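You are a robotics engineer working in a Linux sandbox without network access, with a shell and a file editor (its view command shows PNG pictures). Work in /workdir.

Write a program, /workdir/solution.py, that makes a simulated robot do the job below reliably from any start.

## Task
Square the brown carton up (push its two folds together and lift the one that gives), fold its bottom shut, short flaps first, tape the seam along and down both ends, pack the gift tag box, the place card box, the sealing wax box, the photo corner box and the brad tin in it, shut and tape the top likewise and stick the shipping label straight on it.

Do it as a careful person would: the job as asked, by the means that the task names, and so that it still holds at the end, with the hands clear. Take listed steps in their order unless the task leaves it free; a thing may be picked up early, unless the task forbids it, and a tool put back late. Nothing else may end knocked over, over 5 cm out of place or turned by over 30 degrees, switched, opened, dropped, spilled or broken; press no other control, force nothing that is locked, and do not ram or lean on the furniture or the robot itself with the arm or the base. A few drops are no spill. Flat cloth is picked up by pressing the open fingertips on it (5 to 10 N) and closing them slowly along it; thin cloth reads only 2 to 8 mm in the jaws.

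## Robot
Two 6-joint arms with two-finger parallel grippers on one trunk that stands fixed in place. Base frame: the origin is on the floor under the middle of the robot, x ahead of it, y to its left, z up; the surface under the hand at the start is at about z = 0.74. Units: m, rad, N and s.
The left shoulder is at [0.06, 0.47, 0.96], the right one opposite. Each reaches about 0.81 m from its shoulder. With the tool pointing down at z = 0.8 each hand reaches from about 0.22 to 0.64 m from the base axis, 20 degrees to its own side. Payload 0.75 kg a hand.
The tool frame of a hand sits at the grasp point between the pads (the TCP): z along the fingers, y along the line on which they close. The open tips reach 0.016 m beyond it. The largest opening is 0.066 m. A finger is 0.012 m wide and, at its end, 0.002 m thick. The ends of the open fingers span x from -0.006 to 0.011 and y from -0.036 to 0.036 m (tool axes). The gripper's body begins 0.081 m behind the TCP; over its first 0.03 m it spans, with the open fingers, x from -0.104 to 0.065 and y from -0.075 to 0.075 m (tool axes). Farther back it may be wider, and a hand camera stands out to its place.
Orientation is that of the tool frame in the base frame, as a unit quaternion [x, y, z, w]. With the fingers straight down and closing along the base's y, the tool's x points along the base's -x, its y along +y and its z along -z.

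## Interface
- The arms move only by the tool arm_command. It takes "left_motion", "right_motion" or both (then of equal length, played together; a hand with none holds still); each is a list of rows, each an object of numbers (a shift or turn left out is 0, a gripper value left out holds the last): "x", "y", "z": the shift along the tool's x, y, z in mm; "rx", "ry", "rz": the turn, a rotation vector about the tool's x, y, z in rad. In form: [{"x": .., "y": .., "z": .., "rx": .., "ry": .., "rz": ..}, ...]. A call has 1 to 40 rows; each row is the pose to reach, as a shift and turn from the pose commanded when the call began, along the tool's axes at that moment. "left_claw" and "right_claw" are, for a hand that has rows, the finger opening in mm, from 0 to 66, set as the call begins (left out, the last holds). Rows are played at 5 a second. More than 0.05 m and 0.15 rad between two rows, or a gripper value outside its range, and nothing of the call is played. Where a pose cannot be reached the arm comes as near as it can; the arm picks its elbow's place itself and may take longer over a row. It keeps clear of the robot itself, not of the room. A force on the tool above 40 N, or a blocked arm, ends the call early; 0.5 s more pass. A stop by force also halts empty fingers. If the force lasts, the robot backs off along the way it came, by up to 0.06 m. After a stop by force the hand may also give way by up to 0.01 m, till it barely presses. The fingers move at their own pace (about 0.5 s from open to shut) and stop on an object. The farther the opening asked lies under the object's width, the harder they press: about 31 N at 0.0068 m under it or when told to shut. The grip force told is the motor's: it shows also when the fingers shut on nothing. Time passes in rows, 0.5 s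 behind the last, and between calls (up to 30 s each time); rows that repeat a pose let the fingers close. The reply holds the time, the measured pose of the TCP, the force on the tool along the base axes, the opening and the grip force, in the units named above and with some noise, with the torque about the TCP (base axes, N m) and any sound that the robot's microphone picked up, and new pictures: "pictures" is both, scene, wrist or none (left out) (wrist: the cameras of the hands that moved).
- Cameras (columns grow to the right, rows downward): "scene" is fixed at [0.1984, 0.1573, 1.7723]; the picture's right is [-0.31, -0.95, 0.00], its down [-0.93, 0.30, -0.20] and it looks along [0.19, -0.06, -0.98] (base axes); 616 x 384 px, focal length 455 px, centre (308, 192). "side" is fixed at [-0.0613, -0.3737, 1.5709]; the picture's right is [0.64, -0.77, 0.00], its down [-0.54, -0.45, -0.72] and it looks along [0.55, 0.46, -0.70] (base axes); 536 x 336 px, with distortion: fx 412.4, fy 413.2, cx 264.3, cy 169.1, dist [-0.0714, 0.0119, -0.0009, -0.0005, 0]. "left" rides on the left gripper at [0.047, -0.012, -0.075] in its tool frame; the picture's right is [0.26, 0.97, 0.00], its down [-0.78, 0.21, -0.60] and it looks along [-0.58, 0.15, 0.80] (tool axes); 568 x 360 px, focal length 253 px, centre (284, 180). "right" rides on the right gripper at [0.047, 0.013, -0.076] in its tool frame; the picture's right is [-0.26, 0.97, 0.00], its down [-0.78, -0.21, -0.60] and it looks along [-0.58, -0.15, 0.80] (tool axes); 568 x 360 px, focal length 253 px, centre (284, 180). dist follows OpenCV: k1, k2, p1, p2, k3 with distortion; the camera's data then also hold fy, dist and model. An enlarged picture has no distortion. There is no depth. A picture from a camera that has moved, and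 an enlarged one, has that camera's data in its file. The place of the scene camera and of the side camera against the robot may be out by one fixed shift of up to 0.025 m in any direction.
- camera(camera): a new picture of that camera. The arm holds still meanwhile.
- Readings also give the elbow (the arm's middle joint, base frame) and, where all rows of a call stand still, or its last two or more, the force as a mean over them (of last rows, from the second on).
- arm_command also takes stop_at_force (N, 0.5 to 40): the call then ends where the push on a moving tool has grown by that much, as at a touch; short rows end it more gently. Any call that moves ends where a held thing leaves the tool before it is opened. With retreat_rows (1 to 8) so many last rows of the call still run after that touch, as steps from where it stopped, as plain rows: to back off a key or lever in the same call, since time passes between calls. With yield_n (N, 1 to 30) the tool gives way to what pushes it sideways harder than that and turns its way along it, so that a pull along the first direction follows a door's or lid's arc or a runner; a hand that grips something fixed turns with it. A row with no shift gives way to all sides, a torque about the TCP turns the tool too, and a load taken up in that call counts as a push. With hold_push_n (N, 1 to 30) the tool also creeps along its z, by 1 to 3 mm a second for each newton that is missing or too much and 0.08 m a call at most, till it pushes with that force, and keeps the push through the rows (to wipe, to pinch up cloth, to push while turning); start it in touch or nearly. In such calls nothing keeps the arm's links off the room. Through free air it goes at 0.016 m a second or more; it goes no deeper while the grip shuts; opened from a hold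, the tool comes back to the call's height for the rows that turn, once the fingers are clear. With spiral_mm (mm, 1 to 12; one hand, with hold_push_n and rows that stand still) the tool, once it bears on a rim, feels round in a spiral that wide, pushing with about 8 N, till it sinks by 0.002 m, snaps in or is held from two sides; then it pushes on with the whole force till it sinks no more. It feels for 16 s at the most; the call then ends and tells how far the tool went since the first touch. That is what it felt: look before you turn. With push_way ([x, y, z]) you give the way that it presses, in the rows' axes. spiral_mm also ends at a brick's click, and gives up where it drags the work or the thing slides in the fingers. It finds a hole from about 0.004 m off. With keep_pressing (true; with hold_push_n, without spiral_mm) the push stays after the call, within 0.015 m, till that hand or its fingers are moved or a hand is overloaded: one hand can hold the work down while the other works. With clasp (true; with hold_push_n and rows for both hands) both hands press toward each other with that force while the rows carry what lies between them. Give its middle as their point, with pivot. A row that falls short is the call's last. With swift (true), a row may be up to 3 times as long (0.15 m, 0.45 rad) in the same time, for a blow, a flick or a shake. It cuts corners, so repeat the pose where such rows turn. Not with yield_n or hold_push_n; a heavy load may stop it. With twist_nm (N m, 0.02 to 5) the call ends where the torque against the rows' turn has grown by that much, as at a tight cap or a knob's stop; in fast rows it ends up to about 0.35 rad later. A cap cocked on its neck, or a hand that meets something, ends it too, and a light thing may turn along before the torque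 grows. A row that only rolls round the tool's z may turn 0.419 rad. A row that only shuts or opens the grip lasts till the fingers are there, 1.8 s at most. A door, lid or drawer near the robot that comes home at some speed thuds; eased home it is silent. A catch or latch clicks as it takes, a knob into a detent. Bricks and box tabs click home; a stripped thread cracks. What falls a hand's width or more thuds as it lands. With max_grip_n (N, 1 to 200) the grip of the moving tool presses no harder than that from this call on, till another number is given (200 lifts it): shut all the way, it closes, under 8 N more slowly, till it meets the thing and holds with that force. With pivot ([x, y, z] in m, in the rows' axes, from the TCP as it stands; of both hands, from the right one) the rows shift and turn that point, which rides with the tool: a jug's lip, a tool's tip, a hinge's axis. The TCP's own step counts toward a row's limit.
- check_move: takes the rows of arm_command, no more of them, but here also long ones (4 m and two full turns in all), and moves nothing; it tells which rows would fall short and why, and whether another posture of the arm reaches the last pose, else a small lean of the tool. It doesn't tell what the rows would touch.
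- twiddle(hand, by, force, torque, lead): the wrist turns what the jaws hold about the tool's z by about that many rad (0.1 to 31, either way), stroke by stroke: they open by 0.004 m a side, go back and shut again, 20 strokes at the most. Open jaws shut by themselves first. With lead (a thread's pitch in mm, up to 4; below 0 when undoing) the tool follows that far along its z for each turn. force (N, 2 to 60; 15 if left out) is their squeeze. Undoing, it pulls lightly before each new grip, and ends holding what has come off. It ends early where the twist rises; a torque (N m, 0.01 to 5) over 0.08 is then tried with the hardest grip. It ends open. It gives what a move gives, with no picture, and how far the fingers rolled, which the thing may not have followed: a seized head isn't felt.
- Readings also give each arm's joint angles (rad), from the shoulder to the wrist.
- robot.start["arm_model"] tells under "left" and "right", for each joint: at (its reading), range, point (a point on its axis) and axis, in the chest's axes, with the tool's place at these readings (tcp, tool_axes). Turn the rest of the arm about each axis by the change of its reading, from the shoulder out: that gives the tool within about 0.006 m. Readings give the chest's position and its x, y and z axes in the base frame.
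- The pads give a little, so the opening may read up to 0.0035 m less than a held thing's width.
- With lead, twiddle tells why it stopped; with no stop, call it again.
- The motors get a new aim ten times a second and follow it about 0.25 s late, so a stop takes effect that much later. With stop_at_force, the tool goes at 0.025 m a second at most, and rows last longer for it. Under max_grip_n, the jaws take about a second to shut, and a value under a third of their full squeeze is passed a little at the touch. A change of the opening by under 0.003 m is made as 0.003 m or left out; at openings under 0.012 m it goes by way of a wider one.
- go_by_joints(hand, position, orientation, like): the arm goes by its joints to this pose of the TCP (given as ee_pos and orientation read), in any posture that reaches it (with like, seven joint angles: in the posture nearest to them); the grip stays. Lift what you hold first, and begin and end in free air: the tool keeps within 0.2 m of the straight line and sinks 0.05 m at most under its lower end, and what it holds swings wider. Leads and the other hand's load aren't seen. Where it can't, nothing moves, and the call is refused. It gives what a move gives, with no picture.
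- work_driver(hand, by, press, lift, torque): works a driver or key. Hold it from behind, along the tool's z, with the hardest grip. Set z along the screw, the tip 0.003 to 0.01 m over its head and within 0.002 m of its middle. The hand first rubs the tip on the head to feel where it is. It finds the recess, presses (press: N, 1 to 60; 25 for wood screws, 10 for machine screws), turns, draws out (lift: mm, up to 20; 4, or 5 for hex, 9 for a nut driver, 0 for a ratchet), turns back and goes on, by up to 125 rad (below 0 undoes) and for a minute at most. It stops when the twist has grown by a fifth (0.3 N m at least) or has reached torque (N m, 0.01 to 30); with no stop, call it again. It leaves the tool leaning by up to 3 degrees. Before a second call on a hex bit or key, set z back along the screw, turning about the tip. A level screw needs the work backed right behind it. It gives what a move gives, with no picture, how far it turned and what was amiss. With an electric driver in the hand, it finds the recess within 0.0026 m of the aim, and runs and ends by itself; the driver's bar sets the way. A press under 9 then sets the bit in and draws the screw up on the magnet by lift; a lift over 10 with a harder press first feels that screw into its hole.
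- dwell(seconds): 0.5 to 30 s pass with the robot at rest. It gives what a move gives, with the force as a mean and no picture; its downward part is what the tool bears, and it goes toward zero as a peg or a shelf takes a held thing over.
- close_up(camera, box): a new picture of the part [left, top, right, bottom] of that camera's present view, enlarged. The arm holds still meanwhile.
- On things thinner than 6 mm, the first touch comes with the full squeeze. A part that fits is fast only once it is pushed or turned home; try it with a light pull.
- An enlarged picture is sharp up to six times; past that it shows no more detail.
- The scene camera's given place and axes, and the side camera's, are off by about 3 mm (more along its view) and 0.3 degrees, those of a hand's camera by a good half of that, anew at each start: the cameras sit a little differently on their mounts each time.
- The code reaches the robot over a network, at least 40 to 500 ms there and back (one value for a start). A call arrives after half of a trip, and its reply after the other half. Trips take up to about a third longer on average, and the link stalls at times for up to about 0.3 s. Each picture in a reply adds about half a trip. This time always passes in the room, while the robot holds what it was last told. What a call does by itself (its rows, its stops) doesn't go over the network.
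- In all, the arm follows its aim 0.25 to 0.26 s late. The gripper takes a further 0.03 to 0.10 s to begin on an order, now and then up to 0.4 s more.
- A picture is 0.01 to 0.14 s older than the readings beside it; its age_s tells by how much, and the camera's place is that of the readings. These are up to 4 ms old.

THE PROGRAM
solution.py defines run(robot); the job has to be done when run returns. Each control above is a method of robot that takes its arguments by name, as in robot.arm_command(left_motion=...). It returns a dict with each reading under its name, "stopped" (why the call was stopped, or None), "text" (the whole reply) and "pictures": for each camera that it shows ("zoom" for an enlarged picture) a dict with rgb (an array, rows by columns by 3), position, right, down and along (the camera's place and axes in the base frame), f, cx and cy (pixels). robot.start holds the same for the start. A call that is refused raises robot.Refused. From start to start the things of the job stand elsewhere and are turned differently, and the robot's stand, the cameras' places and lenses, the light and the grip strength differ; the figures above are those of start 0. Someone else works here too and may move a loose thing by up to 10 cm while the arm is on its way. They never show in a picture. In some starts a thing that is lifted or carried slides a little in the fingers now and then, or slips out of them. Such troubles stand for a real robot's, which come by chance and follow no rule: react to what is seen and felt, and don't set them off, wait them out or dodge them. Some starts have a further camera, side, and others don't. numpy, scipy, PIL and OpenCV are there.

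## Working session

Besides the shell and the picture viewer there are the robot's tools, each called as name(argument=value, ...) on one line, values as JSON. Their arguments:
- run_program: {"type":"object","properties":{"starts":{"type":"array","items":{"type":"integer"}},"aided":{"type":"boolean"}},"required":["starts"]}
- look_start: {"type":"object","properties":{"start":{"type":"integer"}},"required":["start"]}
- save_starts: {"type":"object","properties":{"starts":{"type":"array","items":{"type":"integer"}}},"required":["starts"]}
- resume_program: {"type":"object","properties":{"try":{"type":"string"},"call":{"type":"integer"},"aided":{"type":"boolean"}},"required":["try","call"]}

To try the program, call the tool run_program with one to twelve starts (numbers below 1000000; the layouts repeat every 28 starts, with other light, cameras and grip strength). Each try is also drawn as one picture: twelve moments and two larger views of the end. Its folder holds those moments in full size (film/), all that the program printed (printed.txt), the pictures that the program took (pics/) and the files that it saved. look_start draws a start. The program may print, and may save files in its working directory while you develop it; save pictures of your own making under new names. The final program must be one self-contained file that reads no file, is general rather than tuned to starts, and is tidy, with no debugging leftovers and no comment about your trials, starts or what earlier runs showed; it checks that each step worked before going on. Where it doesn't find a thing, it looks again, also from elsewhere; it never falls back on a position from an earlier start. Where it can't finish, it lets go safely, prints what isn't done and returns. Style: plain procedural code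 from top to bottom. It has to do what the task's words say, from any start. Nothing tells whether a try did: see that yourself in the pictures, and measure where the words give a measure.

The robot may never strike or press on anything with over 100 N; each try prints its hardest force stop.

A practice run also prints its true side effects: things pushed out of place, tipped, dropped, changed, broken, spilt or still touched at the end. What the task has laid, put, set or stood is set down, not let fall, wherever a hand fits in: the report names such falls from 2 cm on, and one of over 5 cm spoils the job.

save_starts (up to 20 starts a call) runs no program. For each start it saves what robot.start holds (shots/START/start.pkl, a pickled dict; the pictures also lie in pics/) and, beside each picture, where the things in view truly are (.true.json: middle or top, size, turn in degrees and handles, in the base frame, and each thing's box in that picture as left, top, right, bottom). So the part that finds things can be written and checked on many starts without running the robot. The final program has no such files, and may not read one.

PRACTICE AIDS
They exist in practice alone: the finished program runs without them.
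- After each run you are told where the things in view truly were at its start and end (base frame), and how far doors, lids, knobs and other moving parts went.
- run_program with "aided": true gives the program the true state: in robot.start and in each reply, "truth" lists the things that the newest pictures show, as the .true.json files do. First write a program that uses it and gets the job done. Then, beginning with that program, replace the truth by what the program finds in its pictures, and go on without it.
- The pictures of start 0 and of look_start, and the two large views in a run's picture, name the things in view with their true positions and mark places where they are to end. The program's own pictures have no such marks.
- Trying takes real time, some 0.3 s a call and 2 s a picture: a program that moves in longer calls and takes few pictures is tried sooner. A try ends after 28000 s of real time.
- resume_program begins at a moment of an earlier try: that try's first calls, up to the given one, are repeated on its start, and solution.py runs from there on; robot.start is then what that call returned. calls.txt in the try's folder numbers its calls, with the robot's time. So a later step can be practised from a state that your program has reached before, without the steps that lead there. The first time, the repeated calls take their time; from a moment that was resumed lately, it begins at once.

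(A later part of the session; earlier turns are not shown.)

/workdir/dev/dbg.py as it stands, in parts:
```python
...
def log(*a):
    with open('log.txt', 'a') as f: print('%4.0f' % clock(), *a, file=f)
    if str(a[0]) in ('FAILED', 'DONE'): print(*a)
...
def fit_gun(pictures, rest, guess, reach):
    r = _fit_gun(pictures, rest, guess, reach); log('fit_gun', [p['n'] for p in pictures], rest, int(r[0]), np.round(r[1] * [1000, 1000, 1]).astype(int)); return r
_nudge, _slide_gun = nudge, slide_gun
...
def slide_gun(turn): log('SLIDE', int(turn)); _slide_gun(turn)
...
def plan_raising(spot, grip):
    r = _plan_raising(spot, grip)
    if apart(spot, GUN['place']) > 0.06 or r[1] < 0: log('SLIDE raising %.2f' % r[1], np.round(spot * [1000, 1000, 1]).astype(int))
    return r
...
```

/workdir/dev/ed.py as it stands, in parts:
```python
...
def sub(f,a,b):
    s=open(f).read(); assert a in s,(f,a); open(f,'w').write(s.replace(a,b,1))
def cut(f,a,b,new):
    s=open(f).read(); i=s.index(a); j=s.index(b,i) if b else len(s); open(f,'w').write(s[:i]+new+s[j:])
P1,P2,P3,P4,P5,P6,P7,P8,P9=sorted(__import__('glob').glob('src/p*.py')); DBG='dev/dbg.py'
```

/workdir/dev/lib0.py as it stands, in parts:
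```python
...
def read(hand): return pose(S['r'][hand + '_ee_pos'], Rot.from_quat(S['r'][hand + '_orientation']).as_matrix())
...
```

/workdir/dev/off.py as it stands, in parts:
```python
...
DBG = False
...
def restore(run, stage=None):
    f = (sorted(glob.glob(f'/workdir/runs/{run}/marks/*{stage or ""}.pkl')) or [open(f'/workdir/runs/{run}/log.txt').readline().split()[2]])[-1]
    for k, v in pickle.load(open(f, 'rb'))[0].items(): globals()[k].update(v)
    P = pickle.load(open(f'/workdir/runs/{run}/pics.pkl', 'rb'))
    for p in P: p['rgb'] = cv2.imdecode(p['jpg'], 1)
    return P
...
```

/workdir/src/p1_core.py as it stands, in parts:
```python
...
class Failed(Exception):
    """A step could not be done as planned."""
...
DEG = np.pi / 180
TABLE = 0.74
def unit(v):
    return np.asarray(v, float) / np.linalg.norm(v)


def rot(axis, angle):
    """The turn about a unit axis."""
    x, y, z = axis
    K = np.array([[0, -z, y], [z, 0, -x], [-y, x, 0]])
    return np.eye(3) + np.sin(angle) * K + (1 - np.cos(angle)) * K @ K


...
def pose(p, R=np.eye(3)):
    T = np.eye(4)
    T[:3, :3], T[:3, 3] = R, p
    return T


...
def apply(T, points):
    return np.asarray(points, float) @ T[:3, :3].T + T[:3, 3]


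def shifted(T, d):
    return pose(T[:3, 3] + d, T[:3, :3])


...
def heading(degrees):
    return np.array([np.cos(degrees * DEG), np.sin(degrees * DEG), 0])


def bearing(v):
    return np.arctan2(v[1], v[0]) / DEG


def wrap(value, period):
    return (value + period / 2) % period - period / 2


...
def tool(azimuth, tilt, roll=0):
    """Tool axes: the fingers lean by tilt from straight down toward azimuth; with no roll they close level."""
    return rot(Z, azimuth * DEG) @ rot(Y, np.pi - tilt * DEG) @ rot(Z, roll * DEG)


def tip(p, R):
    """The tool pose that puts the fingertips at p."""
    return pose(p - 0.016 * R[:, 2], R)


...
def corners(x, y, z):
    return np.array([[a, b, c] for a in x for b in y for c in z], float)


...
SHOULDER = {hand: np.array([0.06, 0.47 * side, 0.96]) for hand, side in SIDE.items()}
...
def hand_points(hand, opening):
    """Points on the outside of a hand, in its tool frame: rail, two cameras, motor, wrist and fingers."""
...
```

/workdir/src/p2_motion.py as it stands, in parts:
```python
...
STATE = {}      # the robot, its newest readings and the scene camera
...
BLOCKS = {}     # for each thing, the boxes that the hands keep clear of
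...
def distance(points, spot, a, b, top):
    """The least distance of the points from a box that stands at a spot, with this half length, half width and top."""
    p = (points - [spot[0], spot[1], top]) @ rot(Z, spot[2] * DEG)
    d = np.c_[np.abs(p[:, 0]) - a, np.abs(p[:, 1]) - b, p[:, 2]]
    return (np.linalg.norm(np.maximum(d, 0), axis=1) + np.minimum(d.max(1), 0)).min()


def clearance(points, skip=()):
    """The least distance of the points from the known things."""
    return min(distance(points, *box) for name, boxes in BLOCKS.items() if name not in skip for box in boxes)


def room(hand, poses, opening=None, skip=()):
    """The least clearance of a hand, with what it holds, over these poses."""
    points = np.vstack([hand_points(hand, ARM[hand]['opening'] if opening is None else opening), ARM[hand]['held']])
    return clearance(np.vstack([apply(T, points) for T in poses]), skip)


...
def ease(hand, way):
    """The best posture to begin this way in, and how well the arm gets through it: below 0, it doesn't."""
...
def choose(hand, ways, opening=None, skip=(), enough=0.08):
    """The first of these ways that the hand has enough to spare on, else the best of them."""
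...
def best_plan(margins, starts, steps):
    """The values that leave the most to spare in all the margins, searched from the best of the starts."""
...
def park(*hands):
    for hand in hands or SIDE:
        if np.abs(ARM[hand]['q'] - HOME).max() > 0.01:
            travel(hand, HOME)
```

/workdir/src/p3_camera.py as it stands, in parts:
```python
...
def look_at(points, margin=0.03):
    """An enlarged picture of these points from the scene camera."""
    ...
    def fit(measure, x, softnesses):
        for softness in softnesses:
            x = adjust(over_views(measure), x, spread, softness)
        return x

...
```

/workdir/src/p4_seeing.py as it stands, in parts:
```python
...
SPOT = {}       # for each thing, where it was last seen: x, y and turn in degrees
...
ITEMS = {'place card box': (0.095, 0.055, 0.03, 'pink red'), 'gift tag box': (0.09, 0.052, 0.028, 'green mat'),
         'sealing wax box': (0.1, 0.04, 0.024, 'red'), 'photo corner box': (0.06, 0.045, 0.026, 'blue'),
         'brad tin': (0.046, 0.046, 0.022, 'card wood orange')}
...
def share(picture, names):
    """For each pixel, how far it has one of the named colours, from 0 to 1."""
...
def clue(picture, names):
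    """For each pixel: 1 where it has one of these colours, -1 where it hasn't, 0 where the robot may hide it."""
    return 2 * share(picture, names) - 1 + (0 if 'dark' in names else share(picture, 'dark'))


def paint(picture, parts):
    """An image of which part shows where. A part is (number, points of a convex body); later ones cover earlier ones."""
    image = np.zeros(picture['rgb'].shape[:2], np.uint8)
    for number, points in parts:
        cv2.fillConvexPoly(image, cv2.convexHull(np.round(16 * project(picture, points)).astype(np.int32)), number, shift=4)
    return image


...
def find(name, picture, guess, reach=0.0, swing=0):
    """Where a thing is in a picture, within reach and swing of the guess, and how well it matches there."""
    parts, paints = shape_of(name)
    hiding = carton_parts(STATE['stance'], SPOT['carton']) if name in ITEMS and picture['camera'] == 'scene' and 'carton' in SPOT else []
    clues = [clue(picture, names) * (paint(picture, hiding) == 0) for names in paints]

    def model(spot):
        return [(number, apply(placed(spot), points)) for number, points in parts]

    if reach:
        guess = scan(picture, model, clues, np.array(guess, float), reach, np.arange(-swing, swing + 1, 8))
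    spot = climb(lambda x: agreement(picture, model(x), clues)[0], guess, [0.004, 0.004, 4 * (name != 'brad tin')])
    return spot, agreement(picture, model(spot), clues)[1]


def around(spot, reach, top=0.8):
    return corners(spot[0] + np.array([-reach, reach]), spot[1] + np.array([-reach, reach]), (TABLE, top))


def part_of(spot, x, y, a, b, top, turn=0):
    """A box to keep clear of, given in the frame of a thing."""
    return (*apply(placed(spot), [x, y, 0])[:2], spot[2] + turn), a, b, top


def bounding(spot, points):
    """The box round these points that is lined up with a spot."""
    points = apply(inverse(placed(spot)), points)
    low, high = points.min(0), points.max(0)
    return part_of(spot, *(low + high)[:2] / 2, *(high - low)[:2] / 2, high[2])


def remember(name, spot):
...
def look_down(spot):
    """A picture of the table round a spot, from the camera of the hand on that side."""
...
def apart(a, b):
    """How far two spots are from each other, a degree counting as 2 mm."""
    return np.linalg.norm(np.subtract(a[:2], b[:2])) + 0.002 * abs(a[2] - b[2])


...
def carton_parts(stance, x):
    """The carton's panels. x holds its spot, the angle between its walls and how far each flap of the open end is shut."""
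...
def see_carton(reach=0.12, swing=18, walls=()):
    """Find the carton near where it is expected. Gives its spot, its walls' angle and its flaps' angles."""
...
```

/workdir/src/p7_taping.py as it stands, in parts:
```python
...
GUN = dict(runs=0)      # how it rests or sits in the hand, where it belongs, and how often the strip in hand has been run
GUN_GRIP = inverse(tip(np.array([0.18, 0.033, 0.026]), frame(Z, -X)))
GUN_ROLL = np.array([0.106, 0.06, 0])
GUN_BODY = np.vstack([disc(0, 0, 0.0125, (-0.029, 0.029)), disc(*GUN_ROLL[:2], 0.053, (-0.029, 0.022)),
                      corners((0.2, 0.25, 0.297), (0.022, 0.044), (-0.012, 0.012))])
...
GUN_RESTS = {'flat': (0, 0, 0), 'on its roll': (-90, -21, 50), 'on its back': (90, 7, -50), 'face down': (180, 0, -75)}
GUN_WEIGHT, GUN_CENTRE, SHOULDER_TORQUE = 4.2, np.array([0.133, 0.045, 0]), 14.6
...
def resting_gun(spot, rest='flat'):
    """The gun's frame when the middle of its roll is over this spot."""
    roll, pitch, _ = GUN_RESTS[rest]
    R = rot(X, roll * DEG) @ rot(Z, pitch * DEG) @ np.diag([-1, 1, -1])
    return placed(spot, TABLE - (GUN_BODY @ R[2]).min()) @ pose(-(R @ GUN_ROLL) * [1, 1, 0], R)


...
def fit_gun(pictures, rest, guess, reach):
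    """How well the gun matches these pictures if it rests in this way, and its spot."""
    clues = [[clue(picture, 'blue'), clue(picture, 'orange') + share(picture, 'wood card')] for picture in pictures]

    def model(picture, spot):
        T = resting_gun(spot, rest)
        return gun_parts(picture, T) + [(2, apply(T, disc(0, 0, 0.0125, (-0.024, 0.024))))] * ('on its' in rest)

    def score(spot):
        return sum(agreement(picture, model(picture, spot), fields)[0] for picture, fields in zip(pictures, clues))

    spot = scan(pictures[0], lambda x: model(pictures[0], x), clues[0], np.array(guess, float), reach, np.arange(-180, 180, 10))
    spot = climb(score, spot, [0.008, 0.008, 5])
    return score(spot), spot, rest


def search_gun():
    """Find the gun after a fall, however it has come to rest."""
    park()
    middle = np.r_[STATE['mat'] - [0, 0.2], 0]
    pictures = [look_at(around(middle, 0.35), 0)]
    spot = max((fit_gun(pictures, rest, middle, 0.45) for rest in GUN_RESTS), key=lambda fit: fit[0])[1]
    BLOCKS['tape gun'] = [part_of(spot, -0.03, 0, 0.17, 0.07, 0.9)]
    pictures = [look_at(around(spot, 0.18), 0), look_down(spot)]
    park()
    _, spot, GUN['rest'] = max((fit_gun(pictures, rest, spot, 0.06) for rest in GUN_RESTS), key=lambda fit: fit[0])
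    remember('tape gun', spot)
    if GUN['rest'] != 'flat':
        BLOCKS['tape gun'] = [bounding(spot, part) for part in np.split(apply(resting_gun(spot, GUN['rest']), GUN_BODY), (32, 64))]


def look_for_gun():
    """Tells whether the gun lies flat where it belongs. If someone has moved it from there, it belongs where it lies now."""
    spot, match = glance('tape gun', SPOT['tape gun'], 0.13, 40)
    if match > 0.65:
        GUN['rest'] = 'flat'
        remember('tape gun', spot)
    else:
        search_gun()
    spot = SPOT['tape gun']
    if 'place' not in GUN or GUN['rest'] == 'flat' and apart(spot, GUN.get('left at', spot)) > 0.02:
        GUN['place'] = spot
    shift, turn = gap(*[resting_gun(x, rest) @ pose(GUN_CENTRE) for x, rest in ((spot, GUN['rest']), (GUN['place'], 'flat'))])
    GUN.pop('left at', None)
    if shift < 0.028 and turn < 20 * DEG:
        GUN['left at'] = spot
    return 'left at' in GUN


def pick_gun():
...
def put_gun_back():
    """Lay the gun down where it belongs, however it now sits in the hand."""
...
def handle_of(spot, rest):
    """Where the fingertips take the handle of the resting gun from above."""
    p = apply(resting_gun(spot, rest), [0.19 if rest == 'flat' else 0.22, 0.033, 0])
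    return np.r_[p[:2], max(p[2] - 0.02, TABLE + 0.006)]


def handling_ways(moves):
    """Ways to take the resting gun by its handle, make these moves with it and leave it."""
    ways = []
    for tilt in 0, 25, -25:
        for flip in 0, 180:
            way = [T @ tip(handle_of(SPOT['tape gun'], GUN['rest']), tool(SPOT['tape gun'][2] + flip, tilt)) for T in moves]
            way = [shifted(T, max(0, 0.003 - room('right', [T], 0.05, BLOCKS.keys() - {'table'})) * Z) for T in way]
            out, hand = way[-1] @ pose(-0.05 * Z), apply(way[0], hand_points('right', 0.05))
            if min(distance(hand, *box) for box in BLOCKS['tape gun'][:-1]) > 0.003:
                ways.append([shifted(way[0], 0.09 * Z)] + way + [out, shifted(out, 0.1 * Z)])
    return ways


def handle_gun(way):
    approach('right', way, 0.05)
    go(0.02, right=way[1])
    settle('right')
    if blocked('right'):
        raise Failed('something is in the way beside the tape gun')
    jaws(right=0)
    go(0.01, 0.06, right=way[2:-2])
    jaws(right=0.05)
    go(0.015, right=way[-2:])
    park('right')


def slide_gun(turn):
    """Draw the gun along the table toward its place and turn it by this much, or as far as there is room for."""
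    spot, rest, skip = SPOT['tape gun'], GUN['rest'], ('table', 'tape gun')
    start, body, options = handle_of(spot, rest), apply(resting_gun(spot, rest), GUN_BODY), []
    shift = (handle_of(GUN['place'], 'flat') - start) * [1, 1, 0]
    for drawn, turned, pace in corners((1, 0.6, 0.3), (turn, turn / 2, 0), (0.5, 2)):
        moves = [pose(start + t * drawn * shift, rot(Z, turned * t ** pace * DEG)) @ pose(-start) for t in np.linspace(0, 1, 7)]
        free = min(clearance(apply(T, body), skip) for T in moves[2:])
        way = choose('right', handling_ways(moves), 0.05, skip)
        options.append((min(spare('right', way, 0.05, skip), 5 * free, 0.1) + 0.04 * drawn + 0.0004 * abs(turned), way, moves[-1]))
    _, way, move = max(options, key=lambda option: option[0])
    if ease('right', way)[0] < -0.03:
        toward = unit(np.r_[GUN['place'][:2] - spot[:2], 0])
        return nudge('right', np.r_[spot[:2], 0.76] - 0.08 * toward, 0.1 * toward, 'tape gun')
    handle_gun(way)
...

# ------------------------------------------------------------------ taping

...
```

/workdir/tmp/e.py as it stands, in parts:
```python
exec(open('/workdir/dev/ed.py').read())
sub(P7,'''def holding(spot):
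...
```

```bash
cd /workdir && grep -n -i "thud\|left the\|FAILED" runs/128_start56/log.txt | head -8 | cut -c1-220; echo; grep -n -i "thud\|left the\|FAILED" runs/128_start81/log.txt | head -8 | cut -c1-220; echo; python3 tmp/g3.py 116 119 128 | tail -30 | cut -c1-200; ./lq 132_start56 | head -24 | cut -c1-170
```

```text
27: 304 STOP arm_command stopped in row 3 (left hand): the held thing left the tool; the commanded p l [294  80 880] F[ 0 -2  2] r [471 -41 883] F[2 2 1]
28: 309 STOP arm_command stopped in row 1 (left hand): the held thing left the tool; the commanded p l [289  76 887] F[ 1 -2  0] r [471 -38 885] F[2 3 2]
29: 310 STOP go_by_joints stopped (right hand): the held thing left the tool; the commanded pose is n l [289  75 887] F[ 1 -3 -1] r [473 -39 885] F[2 3 2]
30: 311 STOP go_by_joints stopped (left hand): the held thing left the tool; the commanded pose is no l [289  75 887] F[ 1 -2  0] r [474 -39 885] F[-1  0  0]
31: 314 STOP go_by_joints stopped (left hand): the held thing left the tool; the commanded pose is no l [290  76 885] F[ 1 -2  1] r [473 -40 884] F[1 1 1]
134:1074 STOP arm_command stopped in row 3 (right hand): the held thing left the tool; the commanded  l [309 142 811] F[ 2 -2  2] r [473   4 811] F[0 0 0]
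135:1079 STOP arm_command stopped in row 1 (right hand): the held thing left the tool; the commanded  l [310 143 813] F[-1  2  0] r [474   4 811] F[-6 -6  0]
136:1081 STOP go_by_joints stopped (right hand): the held thing left the tool; the commanded pose is n l [311 143 814] F[ 0 -1  3] r [475   2 811] F[4 4 2]

29: 261 STOP arm_command stopped in row 3 (right hand): the held thing left the tool; the commanded  l [340  52 884] F[ 0 -3  1] r [506 -83 888] F[1 0 1]
30: 265 STOP arm_command stopped in row 1 (left hand): the held thing left the tool; the commanded p l [340  50 887] F[ 0 -1  3] r [509 -84 889] F[2 2 1]
31: 266 STOP go_by_joints stopped (left hand): the held thing left the tool; the commanded pose is no l [341  49 887] F[ 2 -1  0] r [510 -85 889] F[1 1 1]
41: 328 FAILED lay_strip lay_strip Failed the tape gun has slid in the hand ['lay_strip:1872', 'pick_gun:1753', 'check_grip:1718']
213:1368 STOP arm_command stopped in row 2 (right hand): the held thing left the tool; the commanded  l [341  47 813] F[ 5 -8  2] r [507 -84 812] F[-3 -2  1]
214:1372 STOP arm_command stopped in row 2 (right hand): the held thing left the tool; the commanded  l [343  47 815] F[-4  7  0] r [510 -86 811] F[-4 -2  1]
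215:1373 STOP go_by_joints stopped (right hand): the held thing left the tool; the commanded pose is n l [342  48 815] F[ 4 -6  1] r [510 -86 811] F[-4 -2  3]
270:1682 FAILED lay_strip3 lay_strip Failed the tape gun has slid in the hand ['lay_strip:1879', 'pick_gun:1753', 'check_grip:1718']

116_start18 F33 picks 6 405:raise(-9,4,17) 873:raise(-14,11,26)
116_start19 F28 picks 8 732:away(7,-0,1)
119_start19 F28 picks 9 737:raise(-13,15,32) 739:carry(-6,3,-7)
119_start22 F33 picks 14 314:raise(-13,17,19) 574:OUT after None 1433:carry(8,0,1) 1917:carry(10,6,0)
119_start23 F33 picks 4 488:carry(-8,4,1)
119_start24 F34 picks 4 810:raise(-4,8,-1)
119_start27 F33 picks 4 574:raise(2,-1,10) 580:carry(-4,4,-7) 1027:OUT after carry
128_start56 F20 picks 5 610:carry(-4,9,1) 1485:OUT after back 1541:raise(8,-2,1) 1597:away(12,4,4) 1604:away(8,1,-2) 1620:away(9,2,2) 1663:away(-1,1,7) 1672:away(0,0,-8)
128_start63 F24 picks 4 1415:back(8,10,-0)
128_start71 F33 picks 2 432:raise(-11,10,12)
128_start78 F33 picks 5 996:raise(-17,12,24) 1279:wall(6,9,-1)
128_start81 F26 picks 14 328:raise(-20,17,30) 1682:raise(-17,11,18) 1752:away(-1,142,3) 1760:OUT after away
Counter({'away': 207, 'raise': 179, 'carry': 179, 'back': 156, 'top': 139, 'wall': 136, 'up': 135, 'clean picks': 101, 'clean runs': 22})
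 397 DROP away [ 375 -232 952]
419 [10, 11] flat -1564 [ 345 -343 -84] | on its roll 9991 [ 305 -338 -88] | on its back 7764 [ 313 -341 -85] | face down 525 [ 281 -361 -88]
 419 SLIDE tipping -0.28
 419 SLIDE 60
458 [16, 17] flat -3422 [ 407 -345 -81] | on its roll 10022 [ 367 -341 -88] | on its back 7126 [ 369 -342 -88] | face down 2298 [ 410 -386 -62]
 458 SLIDE tipping -0.17
 458 SLIDE 60
496 [22, 23] flat -4799 [ 421 -343 -80] | on its roll 8767 [ 375 -341 -89] | on its back 5422 [ 377 -343 -89] | face down 1825 [ 425 -397 -60]
 496 SLIDE tipping -0.17
 496 SLIDE 60
535 [28, 29] flat -5675 [ 425 -343 -80] | on its roll 8072 [ 377 -341 -91] | on its back 4298 [ 382 -342 -90] | face down 1533 [ 435 -416 -60]
 535 SLIDE tipping -0.15
 535 SLIDE 60
572 [34, 35] flat -6350 [ 369 -344 -183] | on its roll 7212 [ 378 -340 -93] | on its back 3482 [ 380 -341 -93] | face down 1243 [ 432 -416 -63]
 572 SLIDE tipping -0.17
 572 SLIDE 60
612 [40, 41] flat -6237 [ 371 -342 -183] | on its roll 6614 [ 379 -340 -94] | on its back 2632 [ 384 -347 -94] | face down 988 [ 434 -421 -63]
 612 SLIDE tipping -0.17
 642 SLIDE raising 0.17 [ 309 -335 -117]
 667 FAILED drop tidy_gun Failed the tape gun has slid in the hand ['tidy_gun:1938', 'pick_gun:1833', 'check_grip:1757']
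 669 SLIDE raising -0.07 [ 487 -204 -2]
 695 TIDY [0.461, -0.211, 0.769] -2.0
 737 DROP mid [ 480 -174 1059]
 738 heard: thud
```

```bash
cd /workdir && cat dev/dbg.py | head -330 | cut -c1-220
```

```text
# ================================================================== development overlay
import pickle, os, glob, time, traceback, json
from PIL import Image
np.set_printoptions(precision=3, suppress=True, linewidth=220, legacy='1.25')
DEV = dict(calls=0, truth={}, pics=[], shows=[], t0=time.time(), stage='')
_call, _take, _fit_carton, _find, _play, _hop = call, take, fit_carton, find, play, hop
def clock(): return STATE['readings'].get('clock', 0)
def log(*a):
    with open('log.txt', 'a') as f: print('%4.0f' % clock(), *a, file=f)
    if str(a[0]) in ('FAILED', 'DONE'): print(*a)
def call(control, **k):
    DEV['calls'] += 1
    try: r = _call(control, **k)
    except STATE['robot'].Refused as e:
        DEV['calls'] -= 1; log('REFUSED', control, k.get('hand'), str(e)[:150], np.round(joints(k.get('hand', 'right')), 2), np.round(k.get('like', []), 2)); raise
    for t in r.get('truth') or []: DEV['truth'][t['name']] = dict(t, when=DEV['calls'])
    if r.get('stopped'): log('STOP', control, r['stopped'][:75], *[f"{h[0]} {np.round(apply(actual(h), FINGERTIP) * 1000).astype(int)} F{np.round(r[h + '_wrist_force']).astype(int)}" for h in SIDE])
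    elif 'short by' in r.get('text', ''): log('SHORT', [s for s in r['text'].split('\n') if 'short by' in s][0][:110])
    for s in r.get('text', '').split('\n'):
        if s.startswith('heard'): log(s[:70])
    return r
def take(name, box=None):
    p = _take(name, box); p['n'] = len(DEV['pics']); DEV['last'] = p
    DEV['pics'].append(dict({k: v for k, v in p.items() if k != 'rgb'}, jpg=cv2.imencode('.webp', p['rgb'], [cv2.IMWRITE_WEBP_QUALITY, 98])[1], stage=DEV['stage'], clock=clock(), tools={h: actual(h) for h in SIDE}, spots
    return p
def show(p, parts, text):
    im = p['rgb'].copy()
    if parts:
        L = paint(p, parts); im[cv2.dilate(L, np.ones((2, 2), np.uint8)) != cv2.erode(L, np.ones((2, 2), np.uint8))] = (255, 0, 255)
    cv2.putText(im, f"{p.get('n')} t{clock():.0f} {text}", (4, 22), 0, 0.7, (255, 255, 0), 2)
    DEV['shows'].append(1); Image.fromarray(im).save('show_%03d.jpg' % len(DEV['shows']), quality=88)
def fresh(name):
    t = DEV['truth'].get(name); return t if t and t['when'] >= DEV['calls'] - 1 else None
def flaps():
    return {n.split()[2][0] + n.split()[3][0]: round(t['now']) for n, t in DEV['truth'].items() if n.endswith(('flap', 'left wall')) and fresh(n) and abs(t.get('now', 0)) > 3}
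def fit_carton(pictures, stance, guess, reach, swing):
    x, m, tot = _fit_carton(pictures, stance, guess, reach, swing); t = fresh('brown carton')
    log('carton', pictures[0]['n'], stance, np.round(x[:2] * 1000).astype(int), np.round(x[2], 1), np.round(x[3:]).astype(int), 'm%.2f' % m, 'd', np.round((x - guess)[:2] * 1000).astype(int), flaps() or '')
    show(pictures[0], carton_parts(stance, x), stance); return x, m, tot
def find(name, picture, guess, reach=0.0, swing=0):
    s, m = _find(name, picture, guess, reach, swing)
    if reach < 0.1 or m < 0.45 or DEV['stage'] != 'look_round' or name in ITEMS:
        if DEV['stage'] != 'look_round' or m < 0.45 or name in ('tape gun', 'label', 'tray'):
            log(name, picture['camera'], picture['n'], np.round(s[:2] * 1000).astype(int), np.round(s[2], 1), 'm%.2f' % m)
            show(picture, [(k, apply(placed(s), q)) for k, q in shape_of(name)[0]], name)
    return s, m
def play(paths, hold=0, **o):
    _play(paths, hold, **o)
    with open('moves.txt', 'a') as f:
        for h in paths: print('%6.1f' % clock(), DEV['calls'], h[0], np.round(apply(aim(h), FINGERTIP) * 1000).astype(int), 'err', np.round((apply(actual(h), FINGERTIP) - apply(aim(h), FINGERTIP)) * 1000, 1), 'push', np.
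def true_gun():
    t = DEV['truth'].get('blue tape gun')
    if not t or t['when'] < DEV['calls'] - 3: return None
    T = inverse(actual('right')); c, h = [apply(T, p) for p in (t['centre'], t['handles'][0])]
    f = lambda x: np.r_[apply(gripped(x), [0.1405, 0.0505, 0]) - c, apply(gripped(x), [0.235, 0.033, 0]) - h]
    from scipy.optimize import least_squares
    return least_squares(f, np.zeros(4)).x
_see_grip, _contrast = see_grip, contrast
def grip_log(tag):
    x = true_gun(); T = actual('right'); c = SPOT['carton']; F = inverse(pose(on_top(c, 0, 0, 0), rot(Z, c[2] * DEG)))
    log(tag, 'F%.0f' % STATE['readings']['right_grip_force'], 'seat', np.round(GUN['seat'], 1), 'w%.1f' % (width('right') * 1000), 'roller', np.round(apply(F, (T @ gripped(GUN['seat']))[:3, 3]) * 1000).astype(int), *([] 
    return x
def see_grip():
    r = _see_grip(); x = grip_log('grip %d' % (len(DEV['pics']) - 2)); p = DEV['last']; show(p, gun_parts(p, actual('right') @ gripped(GUN['seat'])), 'gun')
    if x is not None: DEV['pics'][-2].update(truth=x, width=width('right'))
    return r
_fit_gun = fit_gun
def fit_gun(pictures, rest, guess, reach):
    r = _fit_gun(pictures, rest, guess, reach); log('fit_gun', [p['n'] for p in pictures], rest, int(r[0]), np.round(r[1] * [1000, 1000, 1]).astype(int)); return r
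_nudge, _slide_gun = nudge, slide_gun
def nudge(hand, start, move, name): log('NUDGE', name, np.round(start * 1000).astype(int), np.round(move * 1000).astype(int)); _nudge(hand, start, move, name)
def slide_gun(turn): log('SLIDE', int(turn)); _slide_gun(turn)
_tipping_way, _plan_raising = tipping_way, plan_raising
def tipping_way(): r = _tipping_way(); log('SLIDE tipping %.2f' % r[1]); return r
def plan_raising(spot, grip):
    r = _plan_raising(spot, grip)
    if apart(spot, GUN['place']) > 0.06 or r[1] < 0: log('SLIDE raising %.2f' % r[1], np.round(spot * [1000, 1000, 1]).astype(int))
    return r
def watch():
    if DEV['truth']: show(look_at(apply(actual('right') @ gripped(GUN['seat']), GUN_BODY), 0.02), None, 'watch')
    grip_log('watch')
def contrast(p, places):
    c = _contrast(p, places); v = (np.linalg.norm(c, axis=1) > 0.045) & (c[:, 2] > -0.33) if p['camera'] == 'scene' else c[:, 1] < -0.13; log('taped', p['camera'], p['n'], v.mean(1))
    show(p, [(1, np.array([on_top(SPOT['carton'], a, c, u) for a, u in (places[0], places[-1]) for c in (-0.024, 0.024)]))], 'tape %s' % v.mean(1)); return c
def peek(points, text='', margin=0.03): show(look_at(np.atleast_2d(points), margin), None, text)
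_settle = settle
def settle(*h):
    _settle(*h)
    if DEV['stage'] == 'stick_label' and len(ARM['right']['held']):
        p = look_at(around(label_place(SPOT['carton']), 0.09, 0.93), 0); DEV['pics'][-1].update(hover=STATE['pinch'], label=fresh('shipping label')); show(p, None, 'hover'); log('hover', p['n'], STATE['pinch'])
KEEP = ['STATE', 'ARM', 'BLOCKS', 'CAMERA', 'MOUNT', 'SPOT', 'PLACE'] + [n for n in ('GUN', 'PACKED') if n in globals()]
def mark(name):
    robot = STATE.pop('robot'); os.makedirs('marks', exist_ok=True)
    for c in CAMERA.values():
        if 'whole' in c: c['whole'].pop('shares', None)
    STATE['readings'].pop('pictures', None)
    pickle.dump(({k: globals()[k] for k in KEEP}, DEV['calls']), open(f'marks/{clock():07.1f}_{name}.pkl', 'wb')); STATE['robot'] = robot
    log('MARK', name, 'call', DEV['calls'], 'real %.0f' % (time.time() - DEV['t0']))
def attempt(step):
    try: step()
    except Exception as why:
        log('FAILED', DEV['stage'], step.__name__, type(why).__name__, str(why)[:80], [f'{f.name}:{f.lineno}' for f in traceback.extract_tb(why.__traceback__)][1:]); return str(why)
def run(robot):
    begin(robot); first = 0; names = [s.__name__ for s, _ in STEPS]; names = [n + (str(names[:i].count(n) + 1) if n in names[:i] else '') for i, n in enumerate(names)]
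    if robot.start.get('clock', 1) > 0:
        fs = [f for f in glob.glob('/workdir/runs/1*/marks/*.pkl') if abs(float(os.path.basename(f)[:7]) - robot.start['clock']) < 6 and f.split('/')[3] >= '113']
        f = min(fs, key=lambda f: sum(np.abs(np.subtract(pickle.load(open(f, 'rb'))[0]['STATE']['readings'][k], robot.start[k])).sum() * w for k, w in (('left_joint angles', 100), ('right_joint angles', 100), ('clock', 0
        saved, DEV['calls'] = pickle.load(open(f, 'rb')); RESUME = (0, os.path.basename(f)[8:-4])
        for k, v in saved.items(): globals()[k].update(v)
        STATE['robot'] = robot; STATE.setdefault('doubts', []); STATE['readings'].update(robot.start); first = names.index(RESUME[1]) if RESUME[1] in names else int(saved['STATE'].get('next', 4)); log('resumed', f, robot
    try:
        if 'experiment' in globals(): return experiment()
        for (step, _), name in zip(STEPS[first:], names[first:]):
            DEV['stage'] = name
            if name == UNTIL or UNTIL.isdigit() and names.index(name) >= first + int(UNTIL): break
            if name != 'calibrate': mark(name)
            for _ in range(4):
                if not attempt(step): break
                for _ in range(3):
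                    if not attempt(let_go): break
            else: return
            if step.__name__ == 'calibrate': log('offsets', *[np.round(ARM[h]['offset'] / DEG, 1) for h in SIDE], 'mat', STATE['mat'])
        else: DEV['stage'] = 'end'; STATE['next'] = len(STEPS)
        mark(DEV['stage'])
        log('DONE', STATE['doubts'])
    finally:
        pickle.dump(DEV['pics'], open('pics.pkl', 'wb'))
```

```bash
cd /workdir && cat dev/ed.py && cat dev/off.py | head -40 | cut -c1-200 && sed -n 1,75p src/p1_core.py | grep -v '^$' | cut -c1-170 | grep "^def \|^[A-Z]"
```

```text
import os; os.chdir('/workdir')
def sub(f,a,b):
    s=open(f).read(); assert a in s,(f,a); open(f,'w').write(s.replace(a,b,1))
def cut(f,a,b,new):
    s=open(f).read(); i=s.index(a); j=s.index(b,i) if b else len(s); open(f,'w').write(s[:i]+new+s[j:])
P1,P2,P3,P4,P5,P6,P7,P8,P9=sorted(__import__('glob').glob('src/p*.py')); DBG='dev/dbg.py'
import sys, pickle, glob, time
from PIL import Image
for _f in sorted(glob.glob('/workdir/src/p*.py')): exec(compile(open(_f).read(), _f, 'exec'))
np.set_printoptions(precision=4, suppress=True, linewidth=200)
for h in SIDE: ARM[h] = dict(offset=np.zeros(6), q=HOME.copy(), way=np.zeros(6), bias=np.zeros(6), lag=LAG.copy(), seen=[], load=NO_FORCE, push=NO_FORCE, held=np.zeros((0, 3)), opening=0.066)
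DBG = False
def conv(name, shot, q=None):
    p = dict(camera=name, rgb=shot['rgb'], f=shot['f'], centre=np.array([shot['cx'], shot['cy']]) - 0.5, told=pose(shot['position'], frame(shot['along'], np.asarray(shot['right']))), joints=q)
    CAMERA.setdefault(name, dict(error=np.eye(4), balance=None)); p['pose'] = camera_pose(p); return p
def save(im, f='/workdir/tmp/a.png'): Image.fromarray(np.ascontiguousarray(im)).save(f)
def tile(ims, cols, w=380):
    ims = [cv2.resize(i, (w, int(w * 0.625)), interpolation=cv2.INTER_AREA) for i in ims]; ims += [ims[0] * 0] * (-len(ims) % cols)
    return np.vstack([np.hstack(ims[k:k + cols]) for k in range(0, len(ims), cols)])
def calib(run, views=None, verbose=True):
    CAMERA.clear()
    for h in SIDE: ARM[h]['offset'] = np.zeros(6); MOUNT[h] = np.eye(4)
    d = pickle.load(open(run + '/data.pkl', 'rb')); t = time.time()
    P = {k: conv('scene', d[k]) for k in ('scene', 'mat', 'gun', 'tray')}; CAMERA['scene']['whole'] = P['scene']
    V = [conv(h, s, q) for i, (h, q, s) in enumerate(d['views']) if views is None or i % 6 in views]
    balance_on_mat([P['mat']])
    for h in SIDE: balance_on_mat([v for v in V if v['camera'] == h])
    mat = find_mat(P['scene'])
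    for v in V + [P['mat']]: v['marks'] = grid_marks(v)
    R = {h: calibrate_arm(h, [v for v in V if v['camera'] == h], mat) for h in SIDE}
    grid = join_arms({h: R[h][0] for h in SIDE}); s = calibrate_scene(P['mat'], V, mat, grid)
    for p in P.values(): p['pose'] = camera_pose(p)
    if verbose:
        print(run[5:], 'L', np.round(ARM['left']['offset'] / DEG, 1), 'R', np.round(ARM['right']['offset'] / DEG, 1), 'grid', np.round(grid % 0.05 * 1000, 1), 'apart', np.round(wrap(R['left'][0] - R['
    return d, P, V, grid
def rect(p, z, x0, x1, y0, y1, res=0.0005, grid=0.02):
    xs = np.arange(x1, x0, -res); ys = np.arange(y1, y0, -res)
    u = project(p, corners(xs, ys, (z,))).reshape(len(xs), len(ys), 2).astype(np.float32)
    im = cv2.remap(p['rgb'], u[..., 0], u[..., 1], cv2.INTER_CUBIC)
    for x in np.arange(np.ceil(x0 / grid) * grid, x1, grid) if grid else []:
        r = int(round((x1 - x) / res)); im[r:r + 1, ::5] = (255, 255, 0); cv2.putText(im, f'{x:.2f}', (0, r), 0, 0.35, (255, 255, 0))
    for y in np.arange(np.ceil(y0 / grid) * grid, y1, grid) if grid else []:
        c = int(round((y1 - y) / res)); im[::5, c:c + 1] = (255, 255, 0); cv2.putText(im, f'{y:.2f}', (c, 10), 0, 0.3, (255, 255, 0))
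    return im
def restore(run, stage=None):
    f = (sorted(glob.glob(f'/workdir/runs/{run}/marks/*{stage or ""}.pkl')) or [open(f'/workdir/runs/{run}/log.txt').readline().split()[2]])[-1]
X, Y, Z = np.eye(3)
DEG = np.pi / 180
TABLE = 0.74
def unit(v):
def rot(axis, angle):
def turn_by(v):
def turn_of(R):
def frame(z, x):
def pose(p, R=np.eye(3)):
def inverse(T):
def apply(T, points):
def shifted(T, d):
def between(A, B, t):
def gap(A, B):
def heading(degrees):
```

```bash
cd /workdir && cat > tmp/e1.py <<'EOF'
exec(open('/workdir/dev/ed.py').read())
sub(P4, '''def find(name, picture, guess, reach=0.0, swing=0):''', '''def unhidden(picture):
    """The pixels that the carton does not cover."""
    return paint(picture, carton_parts(STATE['stance'], SPOT['carton']) if picture['camera'] == 'scene' and 'carton' in SPOT else []) == 0


def find(name, picture, guess, reach=0.0, swing=0):''')
sub(P4, '''    hiding = carton_parts(STATE['stance'], SPOT['carton']) if name in ITEMS and picture['camera'] == 'scene' and 'carton' in SPOT else []
    clues = [clue(picture, names) * (paint(picture, hiding) == 0) for names in paints]
''', '''    clues = [clue(picture, names) * (unhidden(picture) if name in ITEMS else 1) for names in paints]
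''')
sub(P7, '''    clues = [[clue(picture, 'blue'), clue(picture, 'orange') + share(picture, 'wood card')] for picture in pictures]
''', '''    clues = [unhidden(picture) * [clue(picture, 'blue'), clue(picture, 'orange') + share(picture, 'wood card')] for picture in pictures]
''')
cut(P7, 'def search_gun():', 'def look_for_gun', '''def search_gun():
    """Find the gun after a fall, however it has come to rest."""
    def best(pictures, guess, reach):
        return max((fit_gun(pictures, rest, guess, reach) for rest in GUN_RESTS), key=lambda fit: fit[0])

    park()
    see_carton()
    middle = np.r_[STATE['mat'] - [0, 0.2], 0]
    for step in None, (-0.1, -0.25), (0.1, -0.15), (-0.1, 0.05), (0.1, 0.1):
        wide = look_down(middle[:2] + step) if step else look_at(around(middle, 0.35), 0)
        spot = best([wide], middle, 0.45)[1]
        BLOCKS['tape gun'] = [part_of(spot, -0.03, 0, 0.17, 0.07, 0.9)]
        park()
        pictures = [look_at(around(spot, 0.18), 0)]
        score, spot, rest = best(pictures, spot, 0.06)
        if score > 800:
            break
    else:
        raise Failed('the tape gun is not to be seen')
    _, spot, GUN['rest'] = best(pictures + [look_down(spot)], spot, 0.06)
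    park()
    remember('tape gun', spot)
    if GUN['rest'] != 'flat':
        BLOCKS['tape gun'] = [bounding(spot, part) for part in np.split(apply(resting_gun(spot, GUN['rest']), GUN_BODY), (32, 64))]


''')
cut(P7, 'def handling_ways(moves):', 'def handle_gun', '''def handling_ways(moves):
    """Ways to take the resting gun by its handle, make these moves with it and leave it."""
    ways = []
    for tilt in 0, 25, -25:
        for flip in 0, 180:
            grasp = tip(handle_of(SPOT['tape gun'], GUN['rest']), tool(SPOT['tape gun'][2] + flip, tilt))
            hand = apply(grasp, hand_points('right', 0.05))
            if min(distance(hand, *box) for box in BLOCKS['tape gun'][:-1]) > 0.003:
                way = [shifted(T @ grasp, max(0, TABLE + 0.003 - apply(T, hand)[:, 2].min()) * Z) for T in moves]
                out = way[-1] @ pose(-0.05 * Z)
                ways.append([shifted(way[0], 0.09 * Z)] + way + [out, shifted(out, 0.1 * Z)])
    return ways


def about(point, axis, angle):
    return pose(point, rot(axis, angle * DEG)) @ pose(-point)


def astray(spot):
    """How far a spot is from the gun's place."""
    return apart(np.r_[spot[:2], wrap(spot[2] - GUN['place'][2], 360)], np.r_[GUN['place'][:2], 0])


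def gun_move(x, tipping):
    """Draw the gun along the table by x[:2] and turn it by x[2]; then, if asked, roll it over by its handle until it tips.

    Gives the hand's way, what there is to spare for the hand and for the gun, and the spot at which the gun ends up."""
    spot, rest, skip = SPOT['tape gun'], GUN['rest'], ('table', 'tape gun')
    handle, roll = handle_of(spot, rest), GUN_RESTS[rest][2] * tipping
    edge = np.r_[handle[:2], TABLE] - 0.02 * np.sign(roll) * heading(spot[2] + 90)
    moves = [shifted(about(handle, Z, t * x[2]), t * np.r_[x[:2], 0]) for t in np.linspace(0, 1, 5)]
    moves += [moves[-1] @ about(edge, heading(spot[2]), angle) for angle in [*np.linspace(0, roll, 5)[1:], 90 * np.sign(roll)]]
    way, guns = choose('right', handling_ways(moves[:-1]), 0.05, skip), [T @ resting_gun(spot, rest) for T in moves]
    free = [clearance(apply(T, GUN_BODY), skip) for T in guns]
    margins = [ease('right', way)[0], 8 * (room('right', way[2:], 0.05, skip) - min(0, room('right', way[:2], 0.05, skip))),
               8 * (min(free[1:]) - min(0, free[0])), 8 * (apply(guns[-1], GUN_CENTRE)[0] - STATE['mat'][0] + 0.215)]
    return way, margins, np.r_[apply(guns[-1], GUN_ROLL)[:2], bearing(-guns[-1][:3, 0])]


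def plan_gun_move(tipping):
    """The move that takes the gun the nearest to its place without meeting anything."""
    def worth(x):
        _, margins, end = gun_move(x, tipping)
        return np.minimum(margins, 0.05) - 0.2 * astray(end)

    spot = SPOT['tape gun']
    home = np.r_[(handle_of(GUN['place'], 'flat') - handle_of(spot, GUN['rest']))[:2], wrap(GUN['place'][2] - spot[2], 360)]
    starts = [home, *corners((-0.08, 0, 0.08), (-0.08, 0, 0.08), (-50, 0, 50)), *(home * [a, a, b] for a in (0.5, 1) for b in (0, 0.5))]
    return gun_move(best_plan(worth, starts, [0.03, 0.03, 20]), tipping)


''')
cut(P7, 'def slide_gun(turn):', '# ------------------------------------------------------------------ taping', '''def draw_gun_near():
    """Push the gun by its roll toward the right arm, as far as there is room."""
    spot = SPOT['tape gun']
    body, roll = apply(resting_gun(spot, GUN['rest']), GUN_BODY), np.r_[spot[:2], 0.76]
    moves = [length * heading(bearing(SHOULDER['right'] - roll) + turn) for length in (0.1, 0.07, 0.04) for turn in (0, -30, 30, -60, 60)]
    move = max(moves, key=lambda move: min(0.005, *(clearance(body + t * move, ('table', 'tape gun')) for t in (0.5, 1))))
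    nudge('right', roll - 0.08 * unit(move), move + 0.025 * unit(move), 'tape gun')


def tidy_gun():
    """See that the gun lies flat where it belongs. The longer that takes, the less room is asked for."""
    for least in np.arange(0, -0.3, -0.03):
        if look_for_gun():
            return
        see_carton()
        flat = GUN['rest'] == 'flat'
        way, margins, end = plan_gun_move(not flat)
        if flat and astray(end) > 0.03 and plan_raising(SPOT['tape gun'], GUN_GRIP)[1] > least:
            pick_gun()
            put_gun_back()
            continue
        if min(margins) < least and not flat:
            way, margins, end = plan_gun_move(False)
        if margins[0] < -0.03:
            draw_gun_near()
        else:
            handle_gun(way)
            remember('tape gun', end)
    raise Failed('the tape gun could not be put back')


''')
cut(DBG, "_nudge, _slide_gun = nudge, slide_gun", "def plan_raising(spot, grip)", '''_nudge = nudge
def nudge(hand, start, move, name): log('NUDGE', name, np.round(start * 1000).astype(int), np.round(move * 1000).astype(int)); _nudge(hand, start, move, name)
_plan_gun_move, _plan_raising = plan_gun_move, plan_raising
def plan_gun_move(t): r = _plan_gun_move(t); log('SLIDE', GUN['rest'], 'tip' * t, np.round(r[1], 2), np.round(SPOT['tape gun'] * [1000, 1000, 1]).astype(int), np.round(r[2] * [1000, 1000, 1]).astype(int)); return r
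''')
EOF
python3 tmp/e1.py && cat > tmp/t1.py <<'EOF'
exec(open('/workdir/dev/off.py').read())
restore('128_start56', 'lay_strip')
GUN['place'] = SPOT['tape gun'].copy(); print(GUN['place'], SPOT['label'], SPOT['carton'], STATE['mat'])
for rest, s in (('on its roll', (305,-338,-88)), ('face down', (608,-191,-70)), ('face down', (540,-200,-70)), ('flat', (309,-335,-117)), ('face down', (450,-220,20)), ('on its back', (400,-250,150))):
    spot = np.array(s) / [1000, 1000, 1]; GUN['rest'] = rest; remember('tape gun', spot)
    if rest != 'flat': BLOCKS['tape gun'] = [bounding(spot, part) for part in np.split(apply(resting_gun(spot, rest), GUN_BODY), (32, 64))]
    for tipping in (True, False)[rest == 'flat':]:
        t = time.time(); way, m, end = plan_gun_move(tipping); print(rest, s, tipping, np.round(m, 2), np.round(end * [1000, 1000, 1]).astype(int), '%.0fs' % (time.time() - t))
EOF
python3 tmp/t1.py
```

```text
[ 0.4863 -0.1997  0.    ] [  0.4672  -0.3613 -20.5   ] [  0.364   -0.0056 139.5092  87.      45.      90.      45.      90.    ] [0.4806 0.0506]
on its roll (305, -338, -88) True [0.1  0.05 0.05 0.28] [ 308 -403 -106] 5s
on its roll (305, -338, -88) False [0.24 0.2  0.05 1.01] [ 422 -187   -1] 4s
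face down (608, -191, -70) True [-0.31 -0.15  0.05  1.84] [ 484 -201 -114] 4s
face down (608, -191, -70) False [-0.31 -0.02 -0.01  1.55] [ 486 -200    0] 4s
face down (540, -200, -70) True [-0.09 -0.08 -0.11  1.94] [ 487 -214 -140] 7s
face down (540, -200, -70) False [0.06 0.06 0.05 1.94] [ 492 -197  -92] 6s
flat (309, -335, -117) False [0.23 0.22 0.05 0.55] [ 365 -183  -26] 4s
face down (450, -220, 20) True [-0.   -0.01  0.02  1.64] [ 497 -183   16] 9s
face down (450, -220, 20) False [0.25 0.05 0.18 1.52] [ 485 -202   13] 7s
on its back (400, -250, 150) True [0.05 0.08 0.04 1.99] [ 494 -185  102] 5s
on its back (400, -250, 150) False [0.19 0.07 0.05 2.13] [ 518 -202  122] 5s
```

```bash
cd /workdir && ./mk && cat lq
```

```text
#!/bin/bash
# compact log of gun recovery
awk '/fit_gun/{ if ($0 ~ /\[[0-9]+, [0-9]+\]/) {s=$0; sub(/.*\] (flat|on|face)/,"",s); t=$0; sub(/^ *[0-9]+ fit_gun /,"",t); if ($0 ~ / flat /) printf "%s %s", $1, t; else {sub(/\[[0-9, ]+\] /,"",t); printf " | %s", t}; if ($0 ~ /face down/) print ""}; next} /DROP|NUDGE|SLIDE|TIDY|STOP|FAILED|SHORT|REFUSED|heard|DONE/{if ($0 != last) print substr($0,1,150); last=$0}' runs/$1/log.txt | tr -s ' '
```

resume_program(try="128_start56", call=188, aided=true)

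```text
start 56: the program ran to its end; ended at 753 s after 189 calls; force stops 2, the hardest at 42 N; side effects: none; picture: runs/133_start56/film.png
truly, at the start (base frame, m): gift tag box middle [0.537, 0.411, 0.759], turned -97.0 degrees; brown carton inside top [0.349, 0.089, 0.818], turned -76.0 degrees; place card box middle [0.531, 0.321, 0.76], turned -91.0 degrees; sealing wax box middle [0.402, 0.42, 0.757], turned -91.0 degrees; photo corner box middle [0.421, 0.329, 0.758], turned -97.0 degrees; brad tin middle [0.341, 0.334, 0.756], turned -94.0 degrees; shipping label middle [0.472, -0.36, 0.815], turned -111.0 degrees; order tray middle [0.449, 0.372, 0.745], turned -94.0 degrees; brown carton back bottom flap middle [0.344, -0.067, 0.751], turned to 0.0 degrees (shut 90.0, open 0.0); brown carton front bottom flap middle [0.306, 0.078, 0.742], turned to 0.0 degrees (shut 90.0, open 0.0); brown carton back wall middle [0.427, -0.046, 0.751], turned to 178.0 degrees (shut 90.0, open 0.0); brown carton left bottom flap middle [0.301, 0.113, 0.748], turned to 0.0 degrees (shut 90.0, open 0.0); brown carton left wall middle [0.381, 0.134, 0.748], turned to 2.0 degrees (shut 90.0, open 0.0); brown carton back top flap middle [0.511, -0.024, 0.751], turned to 0.0 degrees (shut 90.0, open 0.0); brown carton front top flap middle [0.474, 0.121, 0.742], turned to 0.0 degrees (shut 90.0, open 0.0); blue tape gun middle [0.456, -0.211, 0.769], turned -1.0 degrees
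truly, at the end (base frame, m): brown carton middle [0.327, 0.025, 0.864], turned -35.0 degrees; gift tag box middle [0.537, 0.411, 0.759], turned -97.0 degrees; brown carton inside top [0.371, 0.088, 0.906], turned -35.0 degrees; place card box middle [0.531, 0.321, 0.76], turned -91.0 degrees; sealing wax box middle [0.402, 0.42, 0.757], turned -91.0 degrees; photo corner box middle [0.421, 0.329, 0.758], turned -97.0 degrees; brad tin middle [0.341, 0.334, 0.756], turned -94.0 degrees; shipping label middle [0.472, -0.36, 0.815], turned -111.0 degrees
truly, parts that move: brown carton back bottom flap turns from 90 (shut) to 0 (open) degrees: 0 at the start, 0 to 46.1 on the way, 45.8 at the end; brown carton front bottom flap turns from 90 (shut) to 0 (open) degrees: 0 at the start, 0 to 46.7 on the way, 45.4 at the end; brown carton back wall turns from 90 (shut) to 0 (open) degrees: 178 at the start, 92.6 to 178 on the way, 92.6 at the end; brown carton left bottom flap turns from 90 (shut) to 0 (open) degrees: 0 at the start, 0 to 94.8 on the way, 94.8 at the end; brown carton left wall turns from 90 (shut) to 0 (open) degrees: 2 at the start, 2 to 87.4 on the way, 87.4 at the end; brown carton back top flap turns from 90 (shut) to 0 (open) degrees: 0 at the start, 0 to 0 on the way, 0 at the end; brown carton front top flap turns from 90 (shut) to 0 (open) degrees: 0 at the start, -13.4 to 1.1 on the way, -1.9 at the end; brown carton right wall turns from 90 (shut) to 0 (open) degrees: 87.4 at the start, 87.4 to 87.4 on the way, 87.4 at the end
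FAILED drop tidy_gun Failed something is in the way beside the tape gun ['tidy_gun:1976', 'handle_gun:1942']
FAILED drop let_go Failed stopped in row 2 (right hand): the force on the tool passed its limit at 42 N (t ['let_go:2359', 'jaws:542', 'play:2436', 'play:403', 'carry_on:416']
FAILED drop tidy_gun Failed stopped in row 5 (right hand): the force on the tool passed its limit at 40 N (t ['tidy_gun:1976', 'handle_gun:1939', 'go:445', 'play:2436', 'play:403', 'carry_on:416']
FAILED drop tidy_gun Failed something is in the way beside the tape gun ['tidy_gun:1976', 'handle_gun:1942']
```

```bash
cd /workdir && ./lq 133_start56 | cut -c1-170 | head -30; ls runs/133_start56/show* | wc -l
```

```text
 397 DROP away [ 376 -232 953]
420 [11, 12] flat -1083 [ 349 -321 -89] | on its roll 10425 [ 312 -311 -92] | on its back 7927 [ 316 -319 -90] | face down 1128 [ 290 -334 -91]
 425 SLIDE on its roll tip [0.07 0. 0.05 0.25] [ 312 -311 -92] [ 303 -352 -108]
 455 SHORT right hand out of reach, approached as far as the arm can: row 5 (row 5: the arm would meet the robot's body; 
 466 SLIDE flat [0.24 0.2 0.05 0.59] [ 304 -353 -110] [ 370 -186 -28]
 466 SLIDE raising 0.20 [ 304 -353 -110]
 502 SLIDE raising 0.20 [ 306 -355 -110]
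 566 TIDY [0.459, -0.209, 0.769] 0.0
 611 DROP mid [ 390 -172 1035]
 612 heard: thud
631 [40, 41] flat 9925 [ 429 -141 -158] | on its roll -1914 [ 430 -62 -178] | on its back -2077 [ 422 -93 -168] | face down 2398 [ 428 -141 -138]
 636 SLIDE flat [0.04 0.05 0.14 1.78] [ 429 -141 -158] [ 484 -210 -126]
 636 SLIDE raising -0.32 [ 429 -141 -158]
 651 FAILED drop tidy_gun Failed something is in the way beside the tape gun ['tidy_gun:1976', 'handle_gun:1942']
 652 STOP arm_command stopped in row 2 (right hand): the force on the tool passed its limit at 42 l [ 262 703 1013] F[0 0 0] r [514 -64 817] F[-5 -4 
 653 FAILED drop let_go Failed stopped in row 2 (right hand): the force on the tool passed its limit at 42 N (t ['let_go:2359', 'jaws:542', 'play:2436
 653 SLIDE flat [0.14 0.05 0.11 1.81] [ 428 -139 -195] [ 501 -213 -102]
 653 SLIDE raising -0.09 [ 428 -139 -195]
699 [50, 51] flat 9765 [ 394 -142 -159] | on its roll -2482 [ 413 -54 -179] | on its back -3233 [ 396 -145 -148] | face down 2015 [ 394 -141 -139]
 705 SLIDE flat [0.05 0.14 0.06 1.72] [ 394 -142 -159] [ 463 -208 -154]
 705 SLIDE raising -0.32 [ 394 -142 -159]
 722 STOP arm_command stopped in row 5 (right hand): the force on the tool passed its limit at 40 l [ 262 703 1013] F[ 0 -1 -1] r [477 -64 816] F[1 1
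 723 FAILED drop tidy_gun Failed stopped in row 5 (right hand): the force on the tool passed its limit at 40 N (t ['tidy_gun:1976', 'handle_gun:1939',
 730 SLIDE flat [0.19 0.05 0.05 1.06] [ 394 -140 -160] [ 412 -253 -93]
 730 SLIDE raising -0.16 [ 394 -140 -160]
 746 FAILED drop tidy_gun Failed something is in the way beside the tape gun ['tidy_gun:1976', 'handle_gun:1942']
39
```

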